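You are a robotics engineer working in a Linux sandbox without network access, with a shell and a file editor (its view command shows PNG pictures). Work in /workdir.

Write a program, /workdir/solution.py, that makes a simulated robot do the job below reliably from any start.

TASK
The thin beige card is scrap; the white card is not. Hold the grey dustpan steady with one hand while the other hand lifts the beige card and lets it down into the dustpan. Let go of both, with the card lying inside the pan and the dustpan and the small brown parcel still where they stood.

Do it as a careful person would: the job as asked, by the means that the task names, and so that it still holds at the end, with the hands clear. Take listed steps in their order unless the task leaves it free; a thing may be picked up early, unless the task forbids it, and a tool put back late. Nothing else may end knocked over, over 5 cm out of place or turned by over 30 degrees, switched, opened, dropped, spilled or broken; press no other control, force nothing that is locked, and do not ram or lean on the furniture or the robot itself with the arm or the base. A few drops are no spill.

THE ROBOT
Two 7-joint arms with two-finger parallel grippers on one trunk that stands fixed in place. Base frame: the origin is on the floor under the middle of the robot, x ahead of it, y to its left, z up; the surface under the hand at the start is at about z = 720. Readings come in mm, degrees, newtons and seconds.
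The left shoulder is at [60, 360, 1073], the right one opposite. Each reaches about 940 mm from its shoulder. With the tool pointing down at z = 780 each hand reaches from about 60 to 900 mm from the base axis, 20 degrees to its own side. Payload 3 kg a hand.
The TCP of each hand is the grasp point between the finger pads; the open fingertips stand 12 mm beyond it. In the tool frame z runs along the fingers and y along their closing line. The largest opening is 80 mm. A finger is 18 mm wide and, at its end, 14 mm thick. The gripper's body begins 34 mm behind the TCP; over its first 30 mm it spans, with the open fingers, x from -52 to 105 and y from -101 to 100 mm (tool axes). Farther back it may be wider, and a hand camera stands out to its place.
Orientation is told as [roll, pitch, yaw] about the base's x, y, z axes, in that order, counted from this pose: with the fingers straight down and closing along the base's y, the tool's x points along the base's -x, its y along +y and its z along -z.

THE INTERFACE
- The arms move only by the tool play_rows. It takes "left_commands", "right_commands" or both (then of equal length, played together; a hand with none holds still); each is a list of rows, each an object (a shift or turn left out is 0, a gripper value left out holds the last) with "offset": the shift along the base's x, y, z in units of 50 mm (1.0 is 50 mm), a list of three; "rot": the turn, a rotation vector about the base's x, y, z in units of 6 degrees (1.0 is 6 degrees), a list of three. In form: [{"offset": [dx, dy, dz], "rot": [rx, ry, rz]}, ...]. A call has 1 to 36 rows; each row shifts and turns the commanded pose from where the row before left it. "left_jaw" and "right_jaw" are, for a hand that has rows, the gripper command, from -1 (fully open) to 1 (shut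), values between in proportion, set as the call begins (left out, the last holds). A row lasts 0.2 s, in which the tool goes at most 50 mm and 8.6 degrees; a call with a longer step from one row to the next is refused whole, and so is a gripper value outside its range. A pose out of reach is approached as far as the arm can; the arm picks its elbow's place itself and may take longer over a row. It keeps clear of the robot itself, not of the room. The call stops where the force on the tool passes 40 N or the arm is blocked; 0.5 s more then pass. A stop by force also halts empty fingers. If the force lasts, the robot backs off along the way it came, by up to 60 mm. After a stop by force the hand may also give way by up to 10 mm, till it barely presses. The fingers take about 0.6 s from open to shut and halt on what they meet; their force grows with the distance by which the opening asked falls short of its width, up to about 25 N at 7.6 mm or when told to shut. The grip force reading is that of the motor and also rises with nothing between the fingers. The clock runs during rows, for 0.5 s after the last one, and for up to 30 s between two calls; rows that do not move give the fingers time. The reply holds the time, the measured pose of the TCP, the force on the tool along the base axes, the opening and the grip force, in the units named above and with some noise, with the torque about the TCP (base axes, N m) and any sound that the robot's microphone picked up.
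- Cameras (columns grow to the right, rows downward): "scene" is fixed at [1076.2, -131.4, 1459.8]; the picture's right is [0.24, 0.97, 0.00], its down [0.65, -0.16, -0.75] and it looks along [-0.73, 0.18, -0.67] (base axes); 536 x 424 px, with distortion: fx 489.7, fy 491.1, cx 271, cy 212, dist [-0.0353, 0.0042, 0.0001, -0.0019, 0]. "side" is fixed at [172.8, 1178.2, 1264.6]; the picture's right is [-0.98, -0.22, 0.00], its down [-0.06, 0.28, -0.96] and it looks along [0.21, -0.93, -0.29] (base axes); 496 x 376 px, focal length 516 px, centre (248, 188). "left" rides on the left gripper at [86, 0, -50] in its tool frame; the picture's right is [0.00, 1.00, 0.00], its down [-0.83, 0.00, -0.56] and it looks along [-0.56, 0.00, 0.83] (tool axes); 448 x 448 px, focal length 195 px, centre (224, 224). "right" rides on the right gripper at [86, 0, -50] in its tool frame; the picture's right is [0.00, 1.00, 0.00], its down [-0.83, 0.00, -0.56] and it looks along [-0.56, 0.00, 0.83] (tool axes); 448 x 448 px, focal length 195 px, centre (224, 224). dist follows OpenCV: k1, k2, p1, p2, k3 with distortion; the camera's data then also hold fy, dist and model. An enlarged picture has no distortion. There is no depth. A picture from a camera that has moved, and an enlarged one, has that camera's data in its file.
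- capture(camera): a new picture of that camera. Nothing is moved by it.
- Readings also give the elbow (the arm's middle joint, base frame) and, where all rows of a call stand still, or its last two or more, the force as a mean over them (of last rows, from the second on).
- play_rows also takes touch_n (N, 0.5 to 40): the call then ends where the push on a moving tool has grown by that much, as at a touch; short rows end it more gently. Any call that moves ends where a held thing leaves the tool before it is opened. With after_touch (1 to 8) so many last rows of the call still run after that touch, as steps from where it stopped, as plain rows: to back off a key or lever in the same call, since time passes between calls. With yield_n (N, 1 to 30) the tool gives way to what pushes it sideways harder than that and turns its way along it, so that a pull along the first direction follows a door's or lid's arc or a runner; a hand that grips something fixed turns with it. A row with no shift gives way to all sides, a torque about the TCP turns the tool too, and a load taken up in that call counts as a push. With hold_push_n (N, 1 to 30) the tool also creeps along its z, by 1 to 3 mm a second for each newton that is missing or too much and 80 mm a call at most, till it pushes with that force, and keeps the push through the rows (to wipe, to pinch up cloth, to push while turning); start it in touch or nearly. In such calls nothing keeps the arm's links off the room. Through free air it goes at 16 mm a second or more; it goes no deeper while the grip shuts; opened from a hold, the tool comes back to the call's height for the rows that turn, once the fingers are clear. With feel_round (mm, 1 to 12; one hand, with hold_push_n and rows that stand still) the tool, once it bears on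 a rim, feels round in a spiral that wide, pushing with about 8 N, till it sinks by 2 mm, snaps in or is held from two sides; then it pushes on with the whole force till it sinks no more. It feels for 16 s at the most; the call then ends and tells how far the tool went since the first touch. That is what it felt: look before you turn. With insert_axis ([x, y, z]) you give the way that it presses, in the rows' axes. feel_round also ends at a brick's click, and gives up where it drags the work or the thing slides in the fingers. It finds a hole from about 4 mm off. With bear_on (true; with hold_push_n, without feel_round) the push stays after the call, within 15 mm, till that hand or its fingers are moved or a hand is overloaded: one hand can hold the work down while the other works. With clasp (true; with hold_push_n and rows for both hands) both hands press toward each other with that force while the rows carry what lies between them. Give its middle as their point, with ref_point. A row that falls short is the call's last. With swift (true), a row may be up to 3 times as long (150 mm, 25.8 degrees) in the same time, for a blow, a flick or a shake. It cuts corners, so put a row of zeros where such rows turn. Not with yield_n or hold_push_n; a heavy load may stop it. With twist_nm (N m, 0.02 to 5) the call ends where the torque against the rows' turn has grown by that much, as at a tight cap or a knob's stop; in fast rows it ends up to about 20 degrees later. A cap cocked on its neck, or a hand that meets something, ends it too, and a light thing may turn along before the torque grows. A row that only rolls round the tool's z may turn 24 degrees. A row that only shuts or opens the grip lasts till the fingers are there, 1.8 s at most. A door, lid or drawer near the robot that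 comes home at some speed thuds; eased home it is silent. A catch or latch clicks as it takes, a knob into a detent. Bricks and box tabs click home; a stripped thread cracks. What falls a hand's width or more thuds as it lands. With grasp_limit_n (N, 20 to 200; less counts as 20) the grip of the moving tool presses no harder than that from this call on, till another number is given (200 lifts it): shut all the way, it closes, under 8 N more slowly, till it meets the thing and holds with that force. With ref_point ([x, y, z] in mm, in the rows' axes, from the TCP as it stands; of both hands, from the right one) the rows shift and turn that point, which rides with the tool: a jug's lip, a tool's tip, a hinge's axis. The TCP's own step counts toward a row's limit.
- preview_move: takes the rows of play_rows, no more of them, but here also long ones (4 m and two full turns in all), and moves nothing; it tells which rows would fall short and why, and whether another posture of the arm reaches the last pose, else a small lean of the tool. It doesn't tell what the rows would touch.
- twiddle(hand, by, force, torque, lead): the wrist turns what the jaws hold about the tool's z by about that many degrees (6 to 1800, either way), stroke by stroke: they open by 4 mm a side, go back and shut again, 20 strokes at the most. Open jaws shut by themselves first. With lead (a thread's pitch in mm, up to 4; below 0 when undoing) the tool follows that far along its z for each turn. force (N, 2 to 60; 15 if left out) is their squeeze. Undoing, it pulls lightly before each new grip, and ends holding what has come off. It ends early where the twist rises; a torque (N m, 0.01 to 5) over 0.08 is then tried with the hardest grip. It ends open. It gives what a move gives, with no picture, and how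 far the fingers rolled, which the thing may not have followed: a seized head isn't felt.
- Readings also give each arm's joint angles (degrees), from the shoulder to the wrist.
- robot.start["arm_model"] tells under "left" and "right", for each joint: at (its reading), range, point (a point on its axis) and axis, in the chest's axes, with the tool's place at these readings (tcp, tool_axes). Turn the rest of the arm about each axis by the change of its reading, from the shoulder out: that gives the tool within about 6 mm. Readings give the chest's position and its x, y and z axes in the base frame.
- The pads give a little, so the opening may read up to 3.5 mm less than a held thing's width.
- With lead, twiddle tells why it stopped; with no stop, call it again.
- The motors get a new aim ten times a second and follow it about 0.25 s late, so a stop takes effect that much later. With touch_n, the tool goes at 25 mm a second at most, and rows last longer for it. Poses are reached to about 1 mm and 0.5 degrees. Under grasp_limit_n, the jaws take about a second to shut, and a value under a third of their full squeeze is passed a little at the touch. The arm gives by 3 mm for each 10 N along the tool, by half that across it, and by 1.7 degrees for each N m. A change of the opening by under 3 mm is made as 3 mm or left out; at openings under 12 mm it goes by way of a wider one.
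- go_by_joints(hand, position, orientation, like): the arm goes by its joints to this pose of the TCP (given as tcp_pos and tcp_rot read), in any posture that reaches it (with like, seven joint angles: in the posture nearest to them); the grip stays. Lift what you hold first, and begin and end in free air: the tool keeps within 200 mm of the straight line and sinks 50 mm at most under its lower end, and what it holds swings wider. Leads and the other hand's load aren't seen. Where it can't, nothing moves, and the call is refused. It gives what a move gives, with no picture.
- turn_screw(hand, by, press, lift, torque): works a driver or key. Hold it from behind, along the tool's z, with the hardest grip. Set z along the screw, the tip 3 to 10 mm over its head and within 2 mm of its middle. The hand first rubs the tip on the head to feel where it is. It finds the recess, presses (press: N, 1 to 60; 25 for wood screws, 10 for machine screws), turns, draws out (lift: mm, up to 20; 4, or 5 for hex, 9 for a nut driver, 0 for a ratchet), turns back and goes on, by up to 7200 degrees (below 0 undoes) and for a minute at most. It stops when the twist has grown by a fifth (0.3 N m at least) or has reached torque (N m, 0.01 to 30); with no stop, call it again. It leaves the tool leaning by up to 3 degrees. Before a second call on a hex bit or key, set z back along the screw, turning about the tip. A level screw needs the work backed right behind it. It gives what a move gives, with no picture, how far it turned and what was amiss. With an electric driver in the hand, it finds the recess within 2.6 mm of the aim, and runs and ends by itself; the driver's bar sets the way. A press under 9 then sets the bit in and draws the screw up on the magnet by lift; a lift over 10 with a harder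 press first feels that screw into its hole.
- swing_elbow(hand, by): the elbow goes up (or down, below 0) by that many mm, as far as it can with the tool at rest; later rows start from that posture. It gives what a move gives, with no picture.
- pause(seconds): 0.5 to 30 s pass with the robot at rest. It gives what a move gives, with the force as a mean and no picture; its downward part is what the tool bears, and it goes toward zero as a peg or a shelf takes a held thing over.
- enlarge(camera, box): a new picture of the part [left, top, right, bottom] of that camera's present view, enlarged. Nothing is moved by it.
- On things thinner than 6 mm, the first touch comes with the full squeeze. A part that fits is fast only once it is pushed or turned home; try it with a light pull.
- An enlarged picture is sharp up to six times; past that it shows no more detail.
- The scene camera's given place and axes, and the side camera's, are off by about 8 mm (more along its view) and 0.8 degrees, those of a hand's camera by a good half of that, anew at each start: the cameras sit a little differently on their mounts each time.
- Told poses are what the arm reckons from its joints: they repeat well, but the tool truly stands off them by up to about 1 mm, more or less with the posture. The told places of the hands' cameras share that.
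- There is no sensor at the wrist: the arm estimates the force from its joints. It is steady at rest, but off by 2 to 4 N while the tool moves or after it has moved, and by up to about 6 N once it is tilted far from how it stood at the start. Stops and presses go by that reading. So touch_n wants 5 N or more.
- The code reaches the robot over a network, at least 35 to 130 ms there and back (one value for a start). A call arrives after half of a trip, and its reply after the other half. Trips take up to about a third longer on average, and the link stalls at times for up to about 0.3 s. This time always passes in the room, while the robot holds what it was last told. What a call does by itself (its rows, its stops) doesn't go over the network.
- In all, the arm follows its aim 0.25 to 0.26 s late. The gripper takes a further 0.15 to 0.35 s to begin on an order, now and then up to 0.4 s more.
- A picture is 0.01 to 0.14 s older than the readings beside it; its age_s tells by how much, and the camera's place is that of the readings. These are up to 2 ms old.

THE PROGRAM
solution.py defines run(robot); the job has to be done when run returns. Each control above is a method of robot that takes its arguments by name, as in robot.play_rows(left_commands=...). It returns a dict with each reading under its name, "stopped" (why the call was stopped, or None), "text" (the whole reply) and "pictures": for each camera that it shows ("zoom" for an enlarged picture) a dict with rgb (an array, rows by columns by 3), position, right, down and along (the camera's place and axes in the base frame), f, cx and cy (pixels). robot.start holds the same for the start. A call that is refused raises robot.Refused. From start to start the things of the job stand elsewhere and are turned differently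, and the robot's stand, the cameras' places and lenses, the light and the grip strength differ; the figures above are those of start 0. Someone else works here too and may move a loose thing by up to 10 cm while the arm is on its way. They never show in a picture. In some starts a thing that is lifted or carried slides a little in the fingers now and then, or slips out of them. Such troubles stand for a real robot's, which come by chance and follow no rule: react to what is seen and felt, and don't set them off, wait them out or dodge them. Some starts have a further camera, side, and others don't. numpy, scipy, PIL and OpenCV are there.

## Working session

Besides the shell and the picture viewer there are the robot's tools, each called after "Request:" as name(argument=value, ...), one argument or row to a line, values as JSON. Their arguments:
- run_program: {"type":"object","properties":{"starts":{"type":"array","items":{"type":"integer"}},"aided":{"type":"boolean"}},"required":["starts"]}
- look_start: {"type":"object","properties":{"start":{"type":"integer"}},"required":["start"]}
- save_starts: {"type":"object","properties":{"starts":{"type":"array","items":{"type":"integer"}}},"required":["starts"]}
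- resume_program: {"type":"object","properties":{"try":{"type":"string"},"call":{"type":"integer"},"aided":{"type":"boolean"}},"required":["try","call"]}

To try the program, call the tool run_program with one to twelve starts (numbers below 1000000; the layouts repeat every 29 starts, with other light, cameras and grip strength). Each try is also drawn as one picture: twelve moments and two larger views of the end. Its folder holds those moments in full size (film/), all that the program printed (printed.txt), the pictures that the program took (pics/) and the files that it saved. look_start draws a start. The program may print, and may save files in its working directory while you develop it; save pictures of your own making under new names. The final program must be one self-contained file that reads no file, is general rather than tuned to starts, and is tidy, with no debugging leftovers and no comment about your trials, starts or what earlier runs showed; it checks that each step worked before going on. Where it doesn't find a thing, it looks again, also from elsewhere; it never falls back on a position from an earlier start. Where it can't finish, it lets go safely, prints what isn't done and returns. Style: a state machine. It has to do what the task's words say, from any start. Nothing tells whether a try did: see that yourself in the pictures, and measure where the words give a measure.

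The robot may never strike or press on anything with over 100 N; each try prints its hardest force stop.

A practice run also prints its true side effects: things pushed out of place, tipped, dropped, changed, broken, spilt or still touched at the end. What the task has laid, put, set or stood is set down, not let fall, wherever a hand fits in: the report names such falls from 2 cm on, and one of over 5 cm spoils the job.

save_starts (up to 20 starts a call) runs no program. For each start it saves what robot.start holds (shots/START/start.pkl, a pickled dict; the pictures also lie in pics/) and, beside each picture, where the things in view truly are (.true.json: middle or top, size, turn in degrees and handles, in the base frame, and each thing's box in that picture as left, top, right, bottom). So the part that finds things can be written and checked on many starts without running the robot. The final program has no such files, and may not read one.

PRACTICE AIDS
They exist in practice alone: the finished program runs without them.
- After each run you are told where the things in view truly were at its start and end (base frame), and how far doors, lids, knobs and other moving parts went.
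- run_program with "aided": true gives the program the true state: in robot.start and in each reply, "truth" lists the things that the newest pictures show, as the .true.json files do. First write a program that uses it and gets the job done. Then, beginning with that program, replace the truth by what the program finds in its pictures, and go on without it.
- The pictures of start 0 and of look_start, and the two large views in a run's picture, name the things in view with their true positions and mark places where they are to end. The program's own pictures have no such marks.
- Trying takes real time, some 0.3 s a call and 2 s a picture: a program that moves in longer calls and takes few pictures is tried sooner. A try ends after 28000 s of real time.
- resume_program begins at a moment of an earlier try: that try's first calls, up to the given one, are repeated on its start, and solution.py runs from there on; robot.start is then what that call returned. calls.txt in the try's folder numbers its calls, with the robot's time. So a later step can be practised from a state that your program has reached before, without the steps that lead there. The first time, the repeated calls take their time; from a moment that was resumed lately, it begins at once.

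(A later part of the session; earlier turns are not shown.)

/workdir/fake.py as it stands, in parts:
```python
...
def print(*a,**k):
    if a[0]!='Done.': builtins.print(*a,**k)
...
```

Request:
run_program(
  starts=[319,321,323,325,327,329,331,333,335,337,339,341],
)

```text
start 319: the program ran to its end; ended at 127 s after 67 calls; force stops 0; side effects: none; picture: runs/045_start319/film.png
truly, at the start (base frame, mm): dustpan middle [449.0, -194.0, 752.0], turned 2.0 degrees; contents card middle [400.0, 294.0, 820.0], turned -90.0 degrees; red-ink marker pen middle [635.0, 348.0, 730.0], turned 168.0 degrees; marker cap middle [687.0, 337.0, 731.0], turned 168.0 degrees; small parcel middle [450.0, 300.0, 770.0], turned -90.0 degrees; polythene sleeve middle [660.0, 200.0, 720.0], its own corners [[561.0, 265.0, 720.0], [569.0, 125.0, 720.0], [759.0, 135.0, 720.0], [751.0, 275.0, 720.0]], 100% lying open; contents card middle [660.0, 450.0, 720.0], turned -104.0 degrees; cushion machine switch middle [895.0, -370.0, 844.0], turned to -10.0 degrees (shut -10.0, open 10.0); sealer arm middle [970.0, 272.0, 875.0], turned to -24.0 degrees (shut -24.0, open 0.0); tape dispenser lever middle [930.0, -190.0, 888.0], turned to -0.0 degrees (shut 0.0, open 65.0); sponge middle [610.0, 40.0, 736.0]; postal scale tare button middle [796.0, 522.0, 739.0], slid to -0.0 (shut 0.0, open 2.0); start button middle [895.0, -510.0, 843.0], slid to -0.0 (shut 0.0, open 3.0); bare tape core middle [910.0, -270.0, 755.0], turned -90.0 degrees
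truly, at the end (base frame, mm): dustpan middle [449.0, -194.0, 752.0], turned 2.0 degrees; contents card middle [491.0, -252.0, 724.0], turned 179.0 degrees; small parcel middle [450.0, 300.0, 770.0], turned -90.0 degrees; red-ink marker pen middle [635.0, 348.0, 730.0], turned 168.0 degrees; polythene sleeve middle [660.0, 200.0, 720.0], its own corners [[561.0, 265.0, 720.0], [569.0, 125.0, 720.0], [759.0, 135.0, 720.0], [751.0, 275.0, 720.0]], 100% lying open; sponge middle [610.0, 40.0, 736.0]; marker cap middle [687.0, 337.0, 731.0], turned 168.0 degrees
truly, parts that move: cushion machine switch turns from -10 (shut) to 10 (open) degrees: -10 at the start, -10 to -10 on the way, -10 at the end; sealer arm turns from -24 (shut) to 0 (open) degrees: -24 at the start, -24 to -24 on the way, -24 at the end; tape dispenser lever turns from 0 (shut) to 65 (open) degrees: -0 at the start, -0 to -0 on the way, -0 at the end; postal scale tare button slides from 0 (shut) to 2 (open) mm: -0 at the start, -0 to -0 on the way, -0 at the end; start button slides from 0 (shut) to 3 (open) mm: -0 at the start, -0 to -0 on the way, -0 at the end
Done.

start 321: the program ran to its end; ended at 135 s after 69 calls; force stops 0; side effects: none; picture: runs/045_start321/film.png
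truly, at the start (base frame, mm): dustpan middle [458.0, -358.0, 752.0], turned 100.0 degrees; contents card middle [450.0, 194.0, 820.0], turned -90.0 degrees; small parcel middle [500.0, 200.0, 770.0], turned -90.0 degrees; sponge middle [660.0, -60.0, 736.0]
truly, at the end (base frame, mm): dustpan middle [457.0, -358.0, 752.0], turned 100.0 degrees; contents card middle [445.0, -335.0, 724.0], turned -173.0 degrees; small parcel middle [500.0, 200.0, 770.0], turned -90.0 degrees; red-ink marker pen middle [685.0, 248.0, 730.0], turned 168.0 degrees; marker cap middle [737.0, 237.0, 731.0], turned 168.0 degrees; contents card middle [710.0, 350.0, 720.0], turned -104.0 degrees; polythene sleeve middle [710.0, 100.0, 720.0], its own corners [[611.0, 165.0, 720.0], [619.0, 25.0, 720.0], [809.0, 35.0, 720.0], [801.0, 175.0, 720.0]], 100% lying open
truly, parts that move: third bench drawer slides from 0 (shut) to 320 (open) mm: 0 at the start, 0 to 0 on the way, 0 at the end; second bench drawer slides from 0 (shut) to 320 (open) mm: 0 at the start, 0 to 0 on the way, 0 at the end
Done.

start 323: the program ran to its end; ended at 118 s after 67 calls; force stops 0; side effects: none; picture: runs/045_start323/film.png
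truly, at the start (base frame, mm): dustpan middle [409.0, -331.0, 752.0], turned 82.0 degrees; contents card middle [400.0, 294.0, 820.0], turned -90.0 degrees; sponge middle [610.0, 40.0, 736.0]; small parcel middle [450.0, 300.0, 770.0], turned -90.0 degrees; polythene sleeve middle [660.0, 200.0, 720.0], its own corners [[561.0, 265.0, 720.0], [569.0, 125.0, 720.0], [759.0, 135.0, 720.0], [751.0, 275.0, 720.0]], 100% lying open; red-ink marker pen middle [635.0, 348.0, 730.0], turned 168.0 degrees; marker cap middle [687.0, 337.0, 731.0], turned 168.0 degrees
truly, at the end (base frame, mm): dustpan middle [408.0, -331.0, 752.0], turned 83.0 degrees; contents card middle [412.0, -288.0, 724.0], turned 169.0 degrees; small parcel middle [450.0, 300.0, 770.0], turned -90.0 degrees; red-ink marker pen middle [635.0, 348.0, 730.0], turned 168.0 degrees; polythene sleeve middle [660.0, 200.0, 720.0], its own corners [[561.0, 265.0, 720.0], [569.0, 125.0, 720.0], [759.0, 135.0, 720.0], [751.0, 275.0, 720.0]], 100% lying open; sponge middle [610.0, 40.0, 736.0]; marker cap middle [687.0, 337.0, 731.0], turned 168.0 degrees
truly, parts that move: small spray bottle trigger turns from 0 (shut) to 20 (open) degrees: -0 at the start, -0 to -0 on the way, -0 at the end
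Done.

start 325: the program ran to its end; ended at 148 s after 67 calls; force stops 0; side effects: none; picture: runs/045_start325/film.png
truly, at the start (base frame, mm): dustpan middle [501.0, -227.0, 752.0], turned -12.0 degrees; contents card middle [450.0, 244.0, 820.0], turned -90.0 degrees; small parcel middle [500.0, 250.0, 770.0], turned -90.0 degrees; sponge middle [660.0, -10.0, 736.0]; polythene sleeve middle [710.0, 150.0, 720.0], its own corners [[611.0, 215.0, 720.0], [619.0, 75.0, 720.0], [809.0, 85.0, 720.0], [801.0, 225.0, 720.0]], 100% lying open; red-ink marker pen middle [685.0, 298.0, 730.0], turned 168.0 degrees; marker cap middle [737.0, 287.0, 731.0], turned 168.0 degrees
truly, at the end (base frame, mm): dustpan middle [501.0, -226.0, 752.0], turned -12.0 degrees; contents card middle [535.0, -212.0, 724.0], turned 104.0 degrees; small parcel middle [500.0, 250.0, 770.0], turned -90.0 degrees; red-ink marker pen middle [685.0, 298.0, 730.0], turned 168.0 degrees; polythene sleeve middle [710.0, 150.0, 720.0], its own corners [[611.0, 215.0, 720.0], [619.0, 75.0, 720.0], [809.0, 85.0, 720.0], [801.0, 225.0, 720.0]], 100% lying open; marker cap middle [737.0, 287.0, 731.0], turned 168.0 degrees
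truly, parts that move: tape dispenser lever turns from 0 (shut) to 65 (open) degrees: -0 at the start, -0 to -0 on the way, -0 at the end
Done.

start 327: the program ran to its end; ended at 124 s after 67 calls; force stops 0; side effects: none; picture: runs/045_start327/film.png
truly, at the start (base frame, mm): dustpan middle [458.0, -187.0, 752.0], turned 7.0 degrees; contents card middle [400.0, 294.0, 820.0], turned -90.0 degrees; small parcel middle [450.0, 300.0, 770.0], turned -90.0 degrees; red-ink marker pen middle [635.0, 348.0, 730.0], turned 168.0 degrees; polythene sleeve middle [660.0, 200.0, 720.0], its own corners [[561.0, 265.0, 720.0], [569.0, 125.0, 720.0], [759.0, 135.0, 720.0], [751.0, 275.0, 720.0]], 100% lying open; sponge middle [610.0, 40.0, 736.0]; marker cap middle [687.0, 337.0, 731.0], turned 168.0 degrees; contents card middle [660.0, 450.0, 720.0], turned -104.0 degrees; cushion machine switch middle [895.0, -370.0, 844.0], turned to -10.0 degrees (shut -10.0, open 10.0)
truly, at the end (base frame, mm): dustpan middle [458.0, -191.0, 752.0], turned 7.0 degrees; contents card middle [503.0, -227.0, 724.0], turned -176.0 degrees; small parcel middle [450.0, 300.0, 770.0], turned -90.0 degrees; red-ink marker pen middle [635.0, 348.0, 730.0], turned 168.0 degrees; polythene sleeve middle [660.0, 200.0, 720.0], its own corners [[561.0, 265.0, 720.0], [569.0, 125.0, 720.0], [759.0, 135.0, 720.0], [751.0, 275.0, 720.0]], 100% lying open; sponge middle [610.0, 40.0, 736.0]; marker cap middle [687.0, 337.0, 731.0], turned 168.0 degrees
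truly, parts that move: cushion machine switch turns from -10 (shut) to 10 (open) degrees: -10 at the start, -10 to -10 on the way, -10 at the end; third bench drawer slides from 0 (shut) to 320 (open) mm: 0 at the start, 0 to 0 on the way, 0 at the end; second bench drawer slides from 0 (shut) to 320 (open) mm: 0 at the start, 0 to 0 on the way, 0 at the end; tape dispenser lever turns from 0 (shut) to 65 (open) degrees: -0 at the start, -0 to -0 on the way, -0 at the end
Done.

start 329: the program ran to its end; ended at 145 s after 67 calls; force stops 0; side effects: none; picture: runs/045_start329/film.png
truly, at the start (base frame, mm): dustpan middle [468.0, -266.0, 752.0], turned -85.0 degrees; contents card middle [400.0, 294.0, 820.0], turned -90.0 degrees; small parcel middle [450.0, 300.0, 770.0], turned -90.0 degrees; sponge middle [610.0, 40.0, 736.0]; polythene sleeve middle [660.0, 200.0, 720.0], its own corners [[561.0, 265.0, 720.0], [569.0, 125.0, 720.0], [759.0, 135.0, 720.0], [751.0, 275.0, 720.0]], 100% lying open; red-ink marker pen middle [635.0, 348.0, 730.0], turned 168.0 degrees; cushion machine switch middle [895.0, -370.0, 844.0], turned to -10.0 degrees (shut -10.0, open 10.0); marker cap middle [687.0, 337.0, 731.0], turned 168.0 degrees; start button middle [895.0, -510.0, 843.0], slid to -0.0 (shut 0.0, open 3.0)
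truly, at the end (base frame, mm): dustpan middle [468.0, -267.0, 752.0], turned -85.0 degrees; contents card middle [503.0, -309.0, 724.0], turned -102.0 degrees; small parcel middle [450.0, 300.0, 770.0], turned -90.0 degrees; red-ink marker pen middle [635.0, 348.0, 730.0], turned 168.0 degrees; polythene sleeve middle [660.0, 200.0, 720.0], its own corners [[561.0, 265.0, 720.0], [569.0, 125.0, 720.0], [759.0, 135.0, 720.0], [751.0, 275.0, 720.0]], 100% lying open; sponge middle [610.0, 40.0, 736.0]; marker cap middle [687.0, 337.0, 731.0], turned 168.0 degrees
truly, parts that move: cushion machine switch turns from -10 (shut) to 10 (open) degrees: -10 at the start, -10 to -10 on the way, -10 at the end; start button slides from 0 (shut) to 3 (open) mm: -0 at the start, -0 to -0 on the way, -0 at the end; third bench drawer slides from 0 (shut) to 320 (open) mm: 0 at the start, 0 to 0 on the way, 0 at the end; second bench drawer slides from 0 (shut) to 320 (open) mm: 0 at the start, 0 to 0 on the way, 0 at the end; tape dispenser lever turns from 0 (shut) to 65 (open) degrees: -0 at the start, -0 to -0 on the way, -0 at the end
Done.

start 331: the program ran to its end; ended at 239 s after 141 calls; force stops 0; side effects: none; picture: runs/045_start331/film.png
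truly, at the start (base frame, mm): dustpan middle [496.0, -272.0, 752.0], turned 86.0 degrees; contents card middle [450.0, 244.0, 820.0], turned -90.0 degrees; small parcel middle [500.0, 250.0, 770.0], turned -90.0 degrees; sponge middle [660.0, -10.0, 736.0]; polythene sleeve middle [710.0, 150.0, 720.0], its own corners [[611.0, 215.0, 720.0], [619.0, 75.0, 720.0], [809.0, 85.0, 720.0], [801.0, 225.0, 720.0]], 100% lying open; red-ink marker pen middle [685.0, 298.0, 730.0], turned 168.0 degrees; cushion machine switch middle [945.0, -420.0, 844.0], turned to -10.0 degrees (shut -10.0, open 10.0)
truly, at the end (base frame, mm): dustpan middle [497.0, -271.0, 752.0], turned 87.0 degrees; contents card middle [527.0, -230.0, 724.0], turned 172.0 degrees; small parcel middle [497.0, 249.0, 770.0], turned -90.0 degrees; red-ink marker pen middle [685.0, 298.0, 730.0], turned 168.0 degrees; polythene sleeve middle [710.0, 150.0, 720.0], its own corners [[611.0, 215.0, 720.0], [619.0, 75.0, 720.0], [809.0, 85.0, 720.0], [801.0, 225.0, 720.0]], 100% lying open; marker cap middle [737.0, 287.0, 731.0], turned 168.0 degrees
truly, parts that move: cushion machine switch turns from -10 (shut) to 10 (open) degrees: -10 at the start, -10 to -10 on the way, -10 at the end; ink pad lid turns from 0 (shut) to 175 (open) degrees: 170 at the start, 170 to 170 on the way, 170 at the end
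Done.

start 333: the program ran to its end; ended at 143 s after 67 calls; force stops 0; side effects: none; picture: runs/045_start333/film.png
truly, at the start (base frame, mm): dustpan middle [498.0, -228.0, 752.0], turned -10.0 degrees; contents card middle [450.0, 244.0, 820.0], turned -90.0 degrees; small parcel middle [500.0, 250.0, 770.0], turned -90.0 degrees; polythene sleeve middle [710.0, 150.0, 720.0], its own corners [[612.0, 215.0, 720.0], [619.0, 75.0, 720.0], [809.0, 85.0, 720.0], [801.0, 225.0, 720.0]], 100% lying open; sponge middle [660.0, -10.0, 736.0]; red-ink marker pen middle [685.0, 298.0, 730.0], turned 168.0 degrees; marker cap middle [737.0, 287.0, 731.0], turned 168.0 degrees; cushion machine switch middle [945.0, -420.0, 844.0], turned to -10.0 degrees (shut -10.0, open 10.0); tape dispenser lever middle [980.0, -241.0, 888.0], turned to -0.0 degrees (shut 0.0, open 65.0); contents card middle [710.0, 400.0, 720.0], turned -104.0 degrees; bare tape core middle [960.0, -320.0, 755.0], turned -90.0 degrees; third bench drawer middle [567.0, -149.0, 589.0], slid to 0.0 (shut 0.0, open 320.0)
truly, at the end (base frame, mm): dustpan middle [498.0, -229.0, 752.0], turned -9.0 degrees; contents card middle [527.0, -264.0, 724.0], turned 151.0 degrees; small parcel middle [500.0, 250.0, 770.0], turned -90.0 degrees; red-ink marker pen middle [685.0, 298.0, 730.0], turned 168.0 degrees; polythene sleeve middle [710.0, 150.0, 720.0], its own corners [[612.0, 215.0, 720.0], [619.0, 75.0, 720.0], [809.0, 85.0, 720.0], [801.0, 225.0, 720.0]], 100% lying open; marker cap middle [737.0, 287.0, 731.0], turned 168.0 degrees
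truly, parts that move: cushion machine switch turns from -10 (shut) to 10 (open) degrees: -10 at the start, -10 to -10 on the way, -10 at the end; tape dispenser lever turns from 0 (shut) to 65 (open) degrees: -0 at the start, -0 to -0 on the way, -0 at the end; third bench drawer slides from 0 (shut) to 320 (open) mm: 0 at the start, 0 to 0 on the way, 0 at the end; second bench drawer slides from 0 (shut) to 320 (open) mm: 0 at the start, 0 to 0 on the way, 0 at the end
Done.

start 335: the program ran to its end; ended at 125 s after 67 calls; force stops 0; side effects: none; picture: runs/045_start335/film.png
truly, at the start (base frame, mm): dustpan middle [485.0, -246.0, 752.0], turned -2.0 degrees; contents card middle [450.0, 194.0, 820.0], turned -90.0 degrees; small parcel middle [500.0, 200.0, 770.0], turned -90.0 degrees; polythene sleeve middle [710.0, 100.0, 720.0], its own corners [[612.0, 165.0, 720.0], [619.0, 25.0, 720.0], [809.0, 35.0, 720.0], [801.0, 175.0, 720.0]], 100% lying open; sponge middle [660.0, -60.0, 736.0]; red-ink marker pen middle [685.0, 248.0, 730.0], turned 168.0 degrees; marker cap middle [737.0, 237.0, 731.0], turned 168.0 degrees; tape dispenser lever middle [980.0, -291.0, 888.0], turned to -0.0 degrees (shut 0.0, open 65.0); sealer arm middle [1020.0, 172.0, 875.0], turned to -24.0 degrees (shut -24.0, open 0.0); third bench drawer middle [567.0, -199.0, 589.0], slid to 0.0 (shut 0.0, open 320.0); cushion machine switch middle [945.0, -470.0, 844.0], turned to -10.0 degrees (shut -10.0, open 10.0); contents card middle [710.0, 350.0, 720.0], turned -104.0 degrees
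truly, at the end (base frame, mm): dustpan middle [485.0, -243.0, 752.0], turned -2.0 degrees; contents card middle [523.0, -279.0, 724.0], turned 160.0 degrees; small parcel middle [500.0, 200.0, 770.0], turned -90.0 degrees; red-ink marker pen middle [685.0, 248.0, 730.0], turned 168.0 degrees; marker cap middle [737.0, 237.0, 731.0], turned 168.0 degrees; contents card middle [710.0, 350.0, 720.0], turned -104.0 degrees
truly, parts that move: tape dispenser lever turns from 0 (shut) to 65 (open) degrees: -0 at the start, -0 to -0 on the way, -0 at the end; sealer arm turns from -24 (shut) to 0 (open) degrees: -24 at the start, -24 to -24 on the way, -24 at the end; third bench drawer slides from 0 (shut) to 320 (open) mm: 0 at the start, 0 to 0 on the way, 0 at the end; cushion machine switch turns from -10 (shut) to 10 (open) degrees: -10 at the start, -10 to -10 on the way, -10 at the end; second bench drawer slides from 0 (shut) to 320 (open) mm: 0 at the start, 0 to 0 on the way, 0 at the end
Done.

start 337: the program ran to its end; ended at 122 s after 67 calls; force stops 0; side effects: none; picture: runs/045_start337/film.png
truly, at the start (base frame, mm): dustpan middle [453.0, -165.0, 752.0], turned 83.0 degrees; contents card middle [450.0, 194.0, 820.0], turned -90.0 degrees; small parcel middle [500.0, 200.0, 770.0], turned -90.0 degrees; red-ink marker pen middle [685.0, 248.0, 730.0], turned 168.0 degrees; marker cap middle [737.0, 237.0, 731.0], turned 168.0 degrees; sponge middle [660.0, -60.0, 736.0]; polythene sleeve middle [710.0, 100.0, 720.0], its own corners [[612.0, 165.0, 720.0], [619.0, 25.0, 720.0], [809.0, 35.0, 720.0], [801.0, 175.0, 720.0]], 100% lying open; contents card middle [710.0, 350.0, 720.0], turned -104.0 degrees
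truly, at the end (base frame, mm): dustpan middle [454.0, -164.0, 752.0], turned 83.0 degrees; contents card middle [490.0, -129.0, 724.0], turned 170.0 degrees; small parcel middle [500.0, 200.0, 770.0], turned -90.0 degrees; red-ink marker pen middle [685.0, 248.0, 730.0], turned 168.0 degrees; marker cap middle [737.0, 237.0, 731.0], turned 168.0 degrees; contents card middle [710.0, 350.0, 720.0], turned -104.0 degrees; polythene sleeve middle [710.0, 100.0, 720.0], its own corners [[612.0, 165.0, 720.0], [619.0, 25.0, 720.0], [809.0, 35.0, 720.0], [801.0, 175.0, 720.0]], 100% lying open
Done.

start 339: the program ran to its end; ended at 127 s after 68 calls; force stops 0; side effects: none; picture: runs/045_start339/film.png
truly, at the start (base frame, mm): dustpan middle [435.0, -314.0, 752.0], turned 98.0 degrees; contents card middle [400.0, 294.0, 820.0], turned -90.0 degrees; small parcel middle [450.0, 300.0, 770.0], turned -90.0 degrees; sponge middle [610.0, 40.0, 736.0]; polythene sleeve middle [660.0, 200.0, 720.0], its own corners [[561.0, 265.0, 720.0], [569.0, 125.0, 720.0], [759.0, 135.0, 720.0], [751.0, 275.0, 720.0]], 100% lying open; red-ink marker pen middle [635.0, 348.0, 730.0], turned 168.0 degrees; marker cap middle [687.0, 337.0, 731.0], turned 168.0 degrees
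truly, at the end (base frame, mm): dustpan middle [435.0, -314.0, 752.0], turned 98.0 degrees; contents card middle [447.0, -268.0, 724.0], turned -176.0 degrees; small parcel middle [450.0, 300.0, 770.0], turned -90.0 degrees; red-ink marker pen middle [635.0, 348.0, 730.0], turned 168.0 degrees; polythene sleeve middle [660.0, 200.0, 720.0], its own corners [[561.0, 265.0, 720.0], [569.0, 125.0, 720.0], [759.0, 135.0, 720.0], [751.0, 275.0, 720.0]], 100% lying open; sponge middle [610.0, 40.0, 736.0]; marker cap middle [687.0, 337.0, 731.0], turned 168.0 degrees
truly, parts that move: cushion machine switch turns from -10 (shut) to 10 (open) degrees: -10 at the start, -10 to -10 on the way, -10 at the end; start button slides from 0 (shut) to 3 (open) mm: -0 at the start, -0 to -0 on the way, -0 at the end
Done.

start 341: the program ran to its end; ended at 119 s after 67 calls; force stops 0; side effects: none; picture: runs/045_start341/film.png
truly, at the start (base frame, mm): dustpan middle [394.0, -401.0, 752.0], turned 76.0 degrees; contents card middle [350.0, 294.0, 820.0], turned -90.0 degrees; sponge middle [560.0, 40.0, 736.0]; polythene sleeve middle [610.0, 200.0, 720.0], its own corners [[511.0, 265.0, 720.0], [519.0, 125.0, 720.0], [709.0, 135.0, 720.0], [701.0, 275.0, 720.0]], 100% lying open; cotton wick middle [835.0, -6.0, 783.0]
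truly, at the end (base frame, mm): dustpan middle [396.0, -401.0, 752.0], turned 76.0 degrees; contents card middle [437.0, -370.0, 724.0], turned -122.0 degrees; small parcel middle [400.0, 300.0, 770.0], turned -90.0 degrees; red-ink marker pen middle [585.0, 348.0, 730.0], turned 168.0 degrees; polythene sleeve middle [610.0, 200.0, 720.0], its own corners [[511.0, 265.0, 720.0], [519.0, 125.0, 720.0], [709.0, 135.0, 720.0], [701.0, 275.0, 720.0]], 100% lying open; marker cap middle [637.0, 337.0, 731.0], turned 168.0 degrees; sponge middle [560.0, 40.0, 736.0]; contents card middle [610.0, 450.0, 720.0], turned -104.0 degrees
truly, parts that move: start button slides from 0 (shut) to 3 (open) mm: -0 at the start, -0 to -0 on the way, -0 at the end; cushion machine switch turns from -10 (shut) to 10 (open) degrees: -10 at the start, -10 to -10 on the way, -10 at the end
Done.
```

```bash
cd /workdir && md5sum solution.py final_d.py runs/045_start341/solution.py && python3 - <<'EOF'
import numpy as np
# start: pan at start, pan at end (x,y,yaw), card at end (x,y,yaw)
R={319:((449,-194),(449,-194,2),(491,-252,179)),321:((458,-358),(457,-358,100),(445,-335,-173)),323:((409,-331),(408,-331,83),(412,-288,169)),
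325:((501,-227),(501,-226,-12),(535,-212,104)),327:((458,-187),(458,-191,7),(503,-227,-176)),329:((468,-266),(468,-267,-85),(503,-309,-102)),
331:((496,-272),(497,-271,87),(527,-230,172)),333:((498,-228),(498,-229,-9),(527,-264,151)),335:((485,-246),(485,-243,-2),(523,-279,160)),
337:((453,-165),(454,-164,83),(490,-129,170)),339:((435,-314),(435,-314,98),(447,-268,-176)),341:((394,-401),(396,-401,76),(437,-370,-122))}
rot=lambda a:np.array([[np.cos(np.radians(a)),-np.sin(np.radians(a))],[np.sin(np.radians(a)),np.cos(np.radians(a))]])
for s,(p0,p,c) in R.items():
    k=(np.array([[60,37.5],[60,-37.5],[-60,37.5],[-60,-37.5]])@rot(c[2]).T+c[:2]-np.array(p[:2]))@rot(p[2])
    print(s,'pan moved %.0f'%np.hypot(*np.subtract(p[:2],p0)),'card margin %.0f'%min(k[:,0].min()+43,125.5-k[:,0].max(),120.5-abs(k[:,1]).max()))
EOF
tail -n 3 runs/045_start*/printed.txt | grep -v '^$' | paste -sd' ' | cut -c1-900
```

```text
01fdb6ebf3e2f7815b61284b00c76f7a  solution.py
01fdb6ebf3e2f7815b61284b00c76f7a  final_d.py
01fdb6ebf3e2f7815b61284b00c76f7a  runs/045_start341/solution.py
319 pan moved 0 card margin 20
321 pan moved 1 card margin 27
323 pan moved 1 card margin 41
325 pan moved 1 card margin 13
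327 pan moved 4 card margin 21
329 pan moved 1 card margin 12
331 pan moved 1 card margin 30
333 pan moved 1 card margin 8
335 pan moved 3 card margin 14
337 pan moved 1 card margin 27
339 pan moved 0 card margin 40
341 pan moved 2 card margin 14
==> runs/045_start319/printed.txt <== Done. ==> runs/045_start321/printed.txt <== Done. ==> runs/045_start323/printed.txt <== Done. ==> runs/045_start325/printed.txt <== Done. ==> runs/045_start327/printed.txt <== Done. ==> runs/045_start329/printed.txt <== Done. ==> runs/045_start331/printed.txt <== Done. ==> runs/045_start333/printed.txt <== Done. ==> runs/045_start335/printed.txt <== Done. ==> runs/045_start337/printed.txt <== Done. ==> runs/045_start339/printed.txt <== Done. ==> runs/045_start341/printed.txt <== Done.
```

View /workdir/runs/045_start331/film.png

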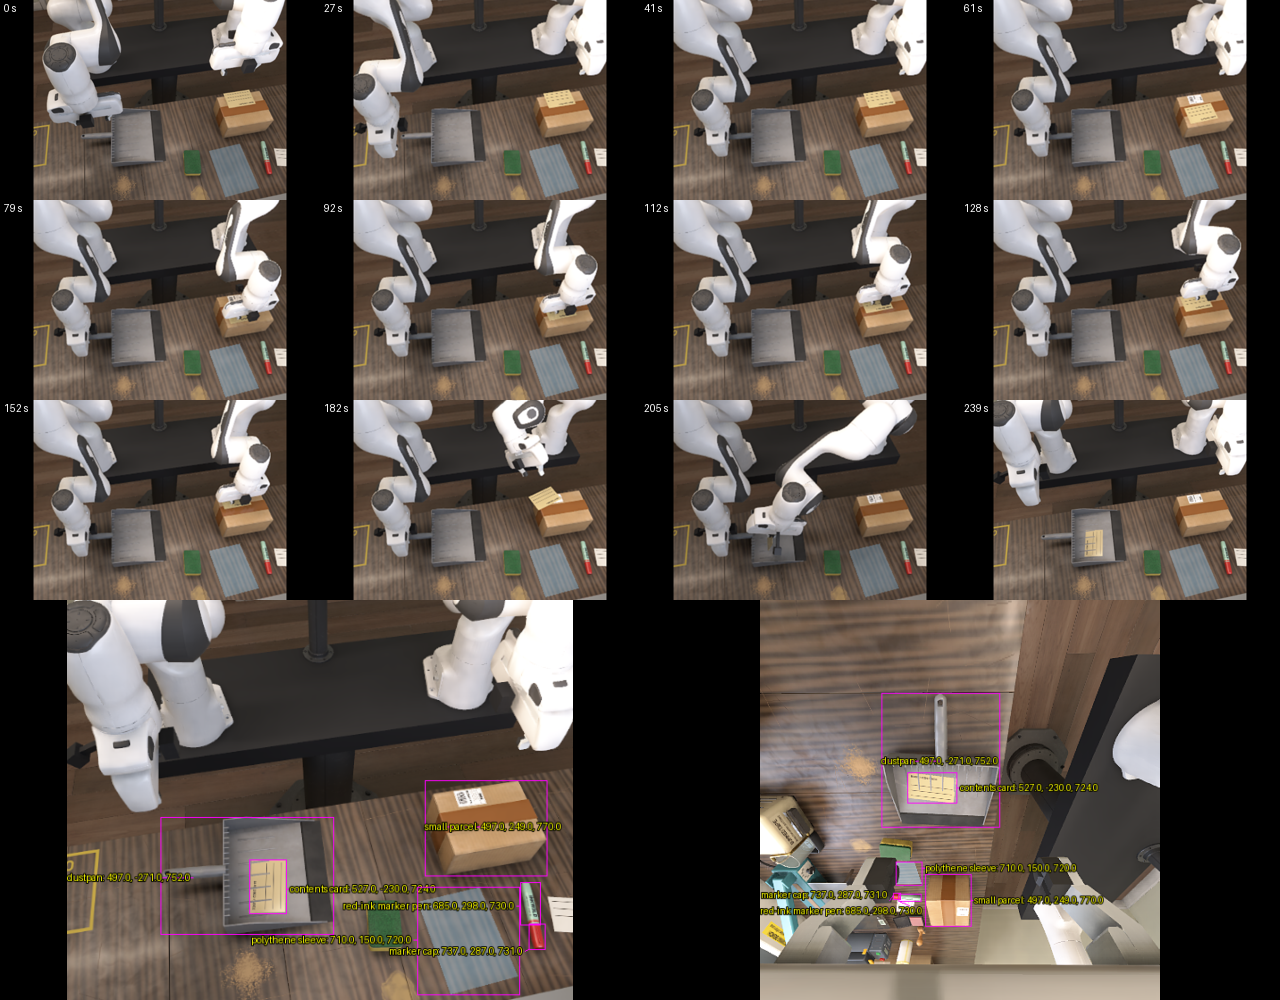

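```bash
cd /workdir && grep -nE "open\(|pickle|json|truth|os\.|sys\.|TODO|trial|earlier run|start [0-9]" solution.py; grep -n "print(" solution.py; grep -nE "^(import|from) " solution.py; awk 'length>100' solution.py | wc -l; python3 -m py_compile solution.py && echo compiles
```

```text
991:                print(f"{state.__name__}: {trouble}")
995:        print("Not done: " + "; ".join(sorted(self.faults)) if self.faults else "Done.")
5:import collections
6:import itertools
8:import cv2
9:import numpy as np
10:from scipy.optimize import least_squares
11:from scipy.spatial.transform import Rotation
0
compiles
```

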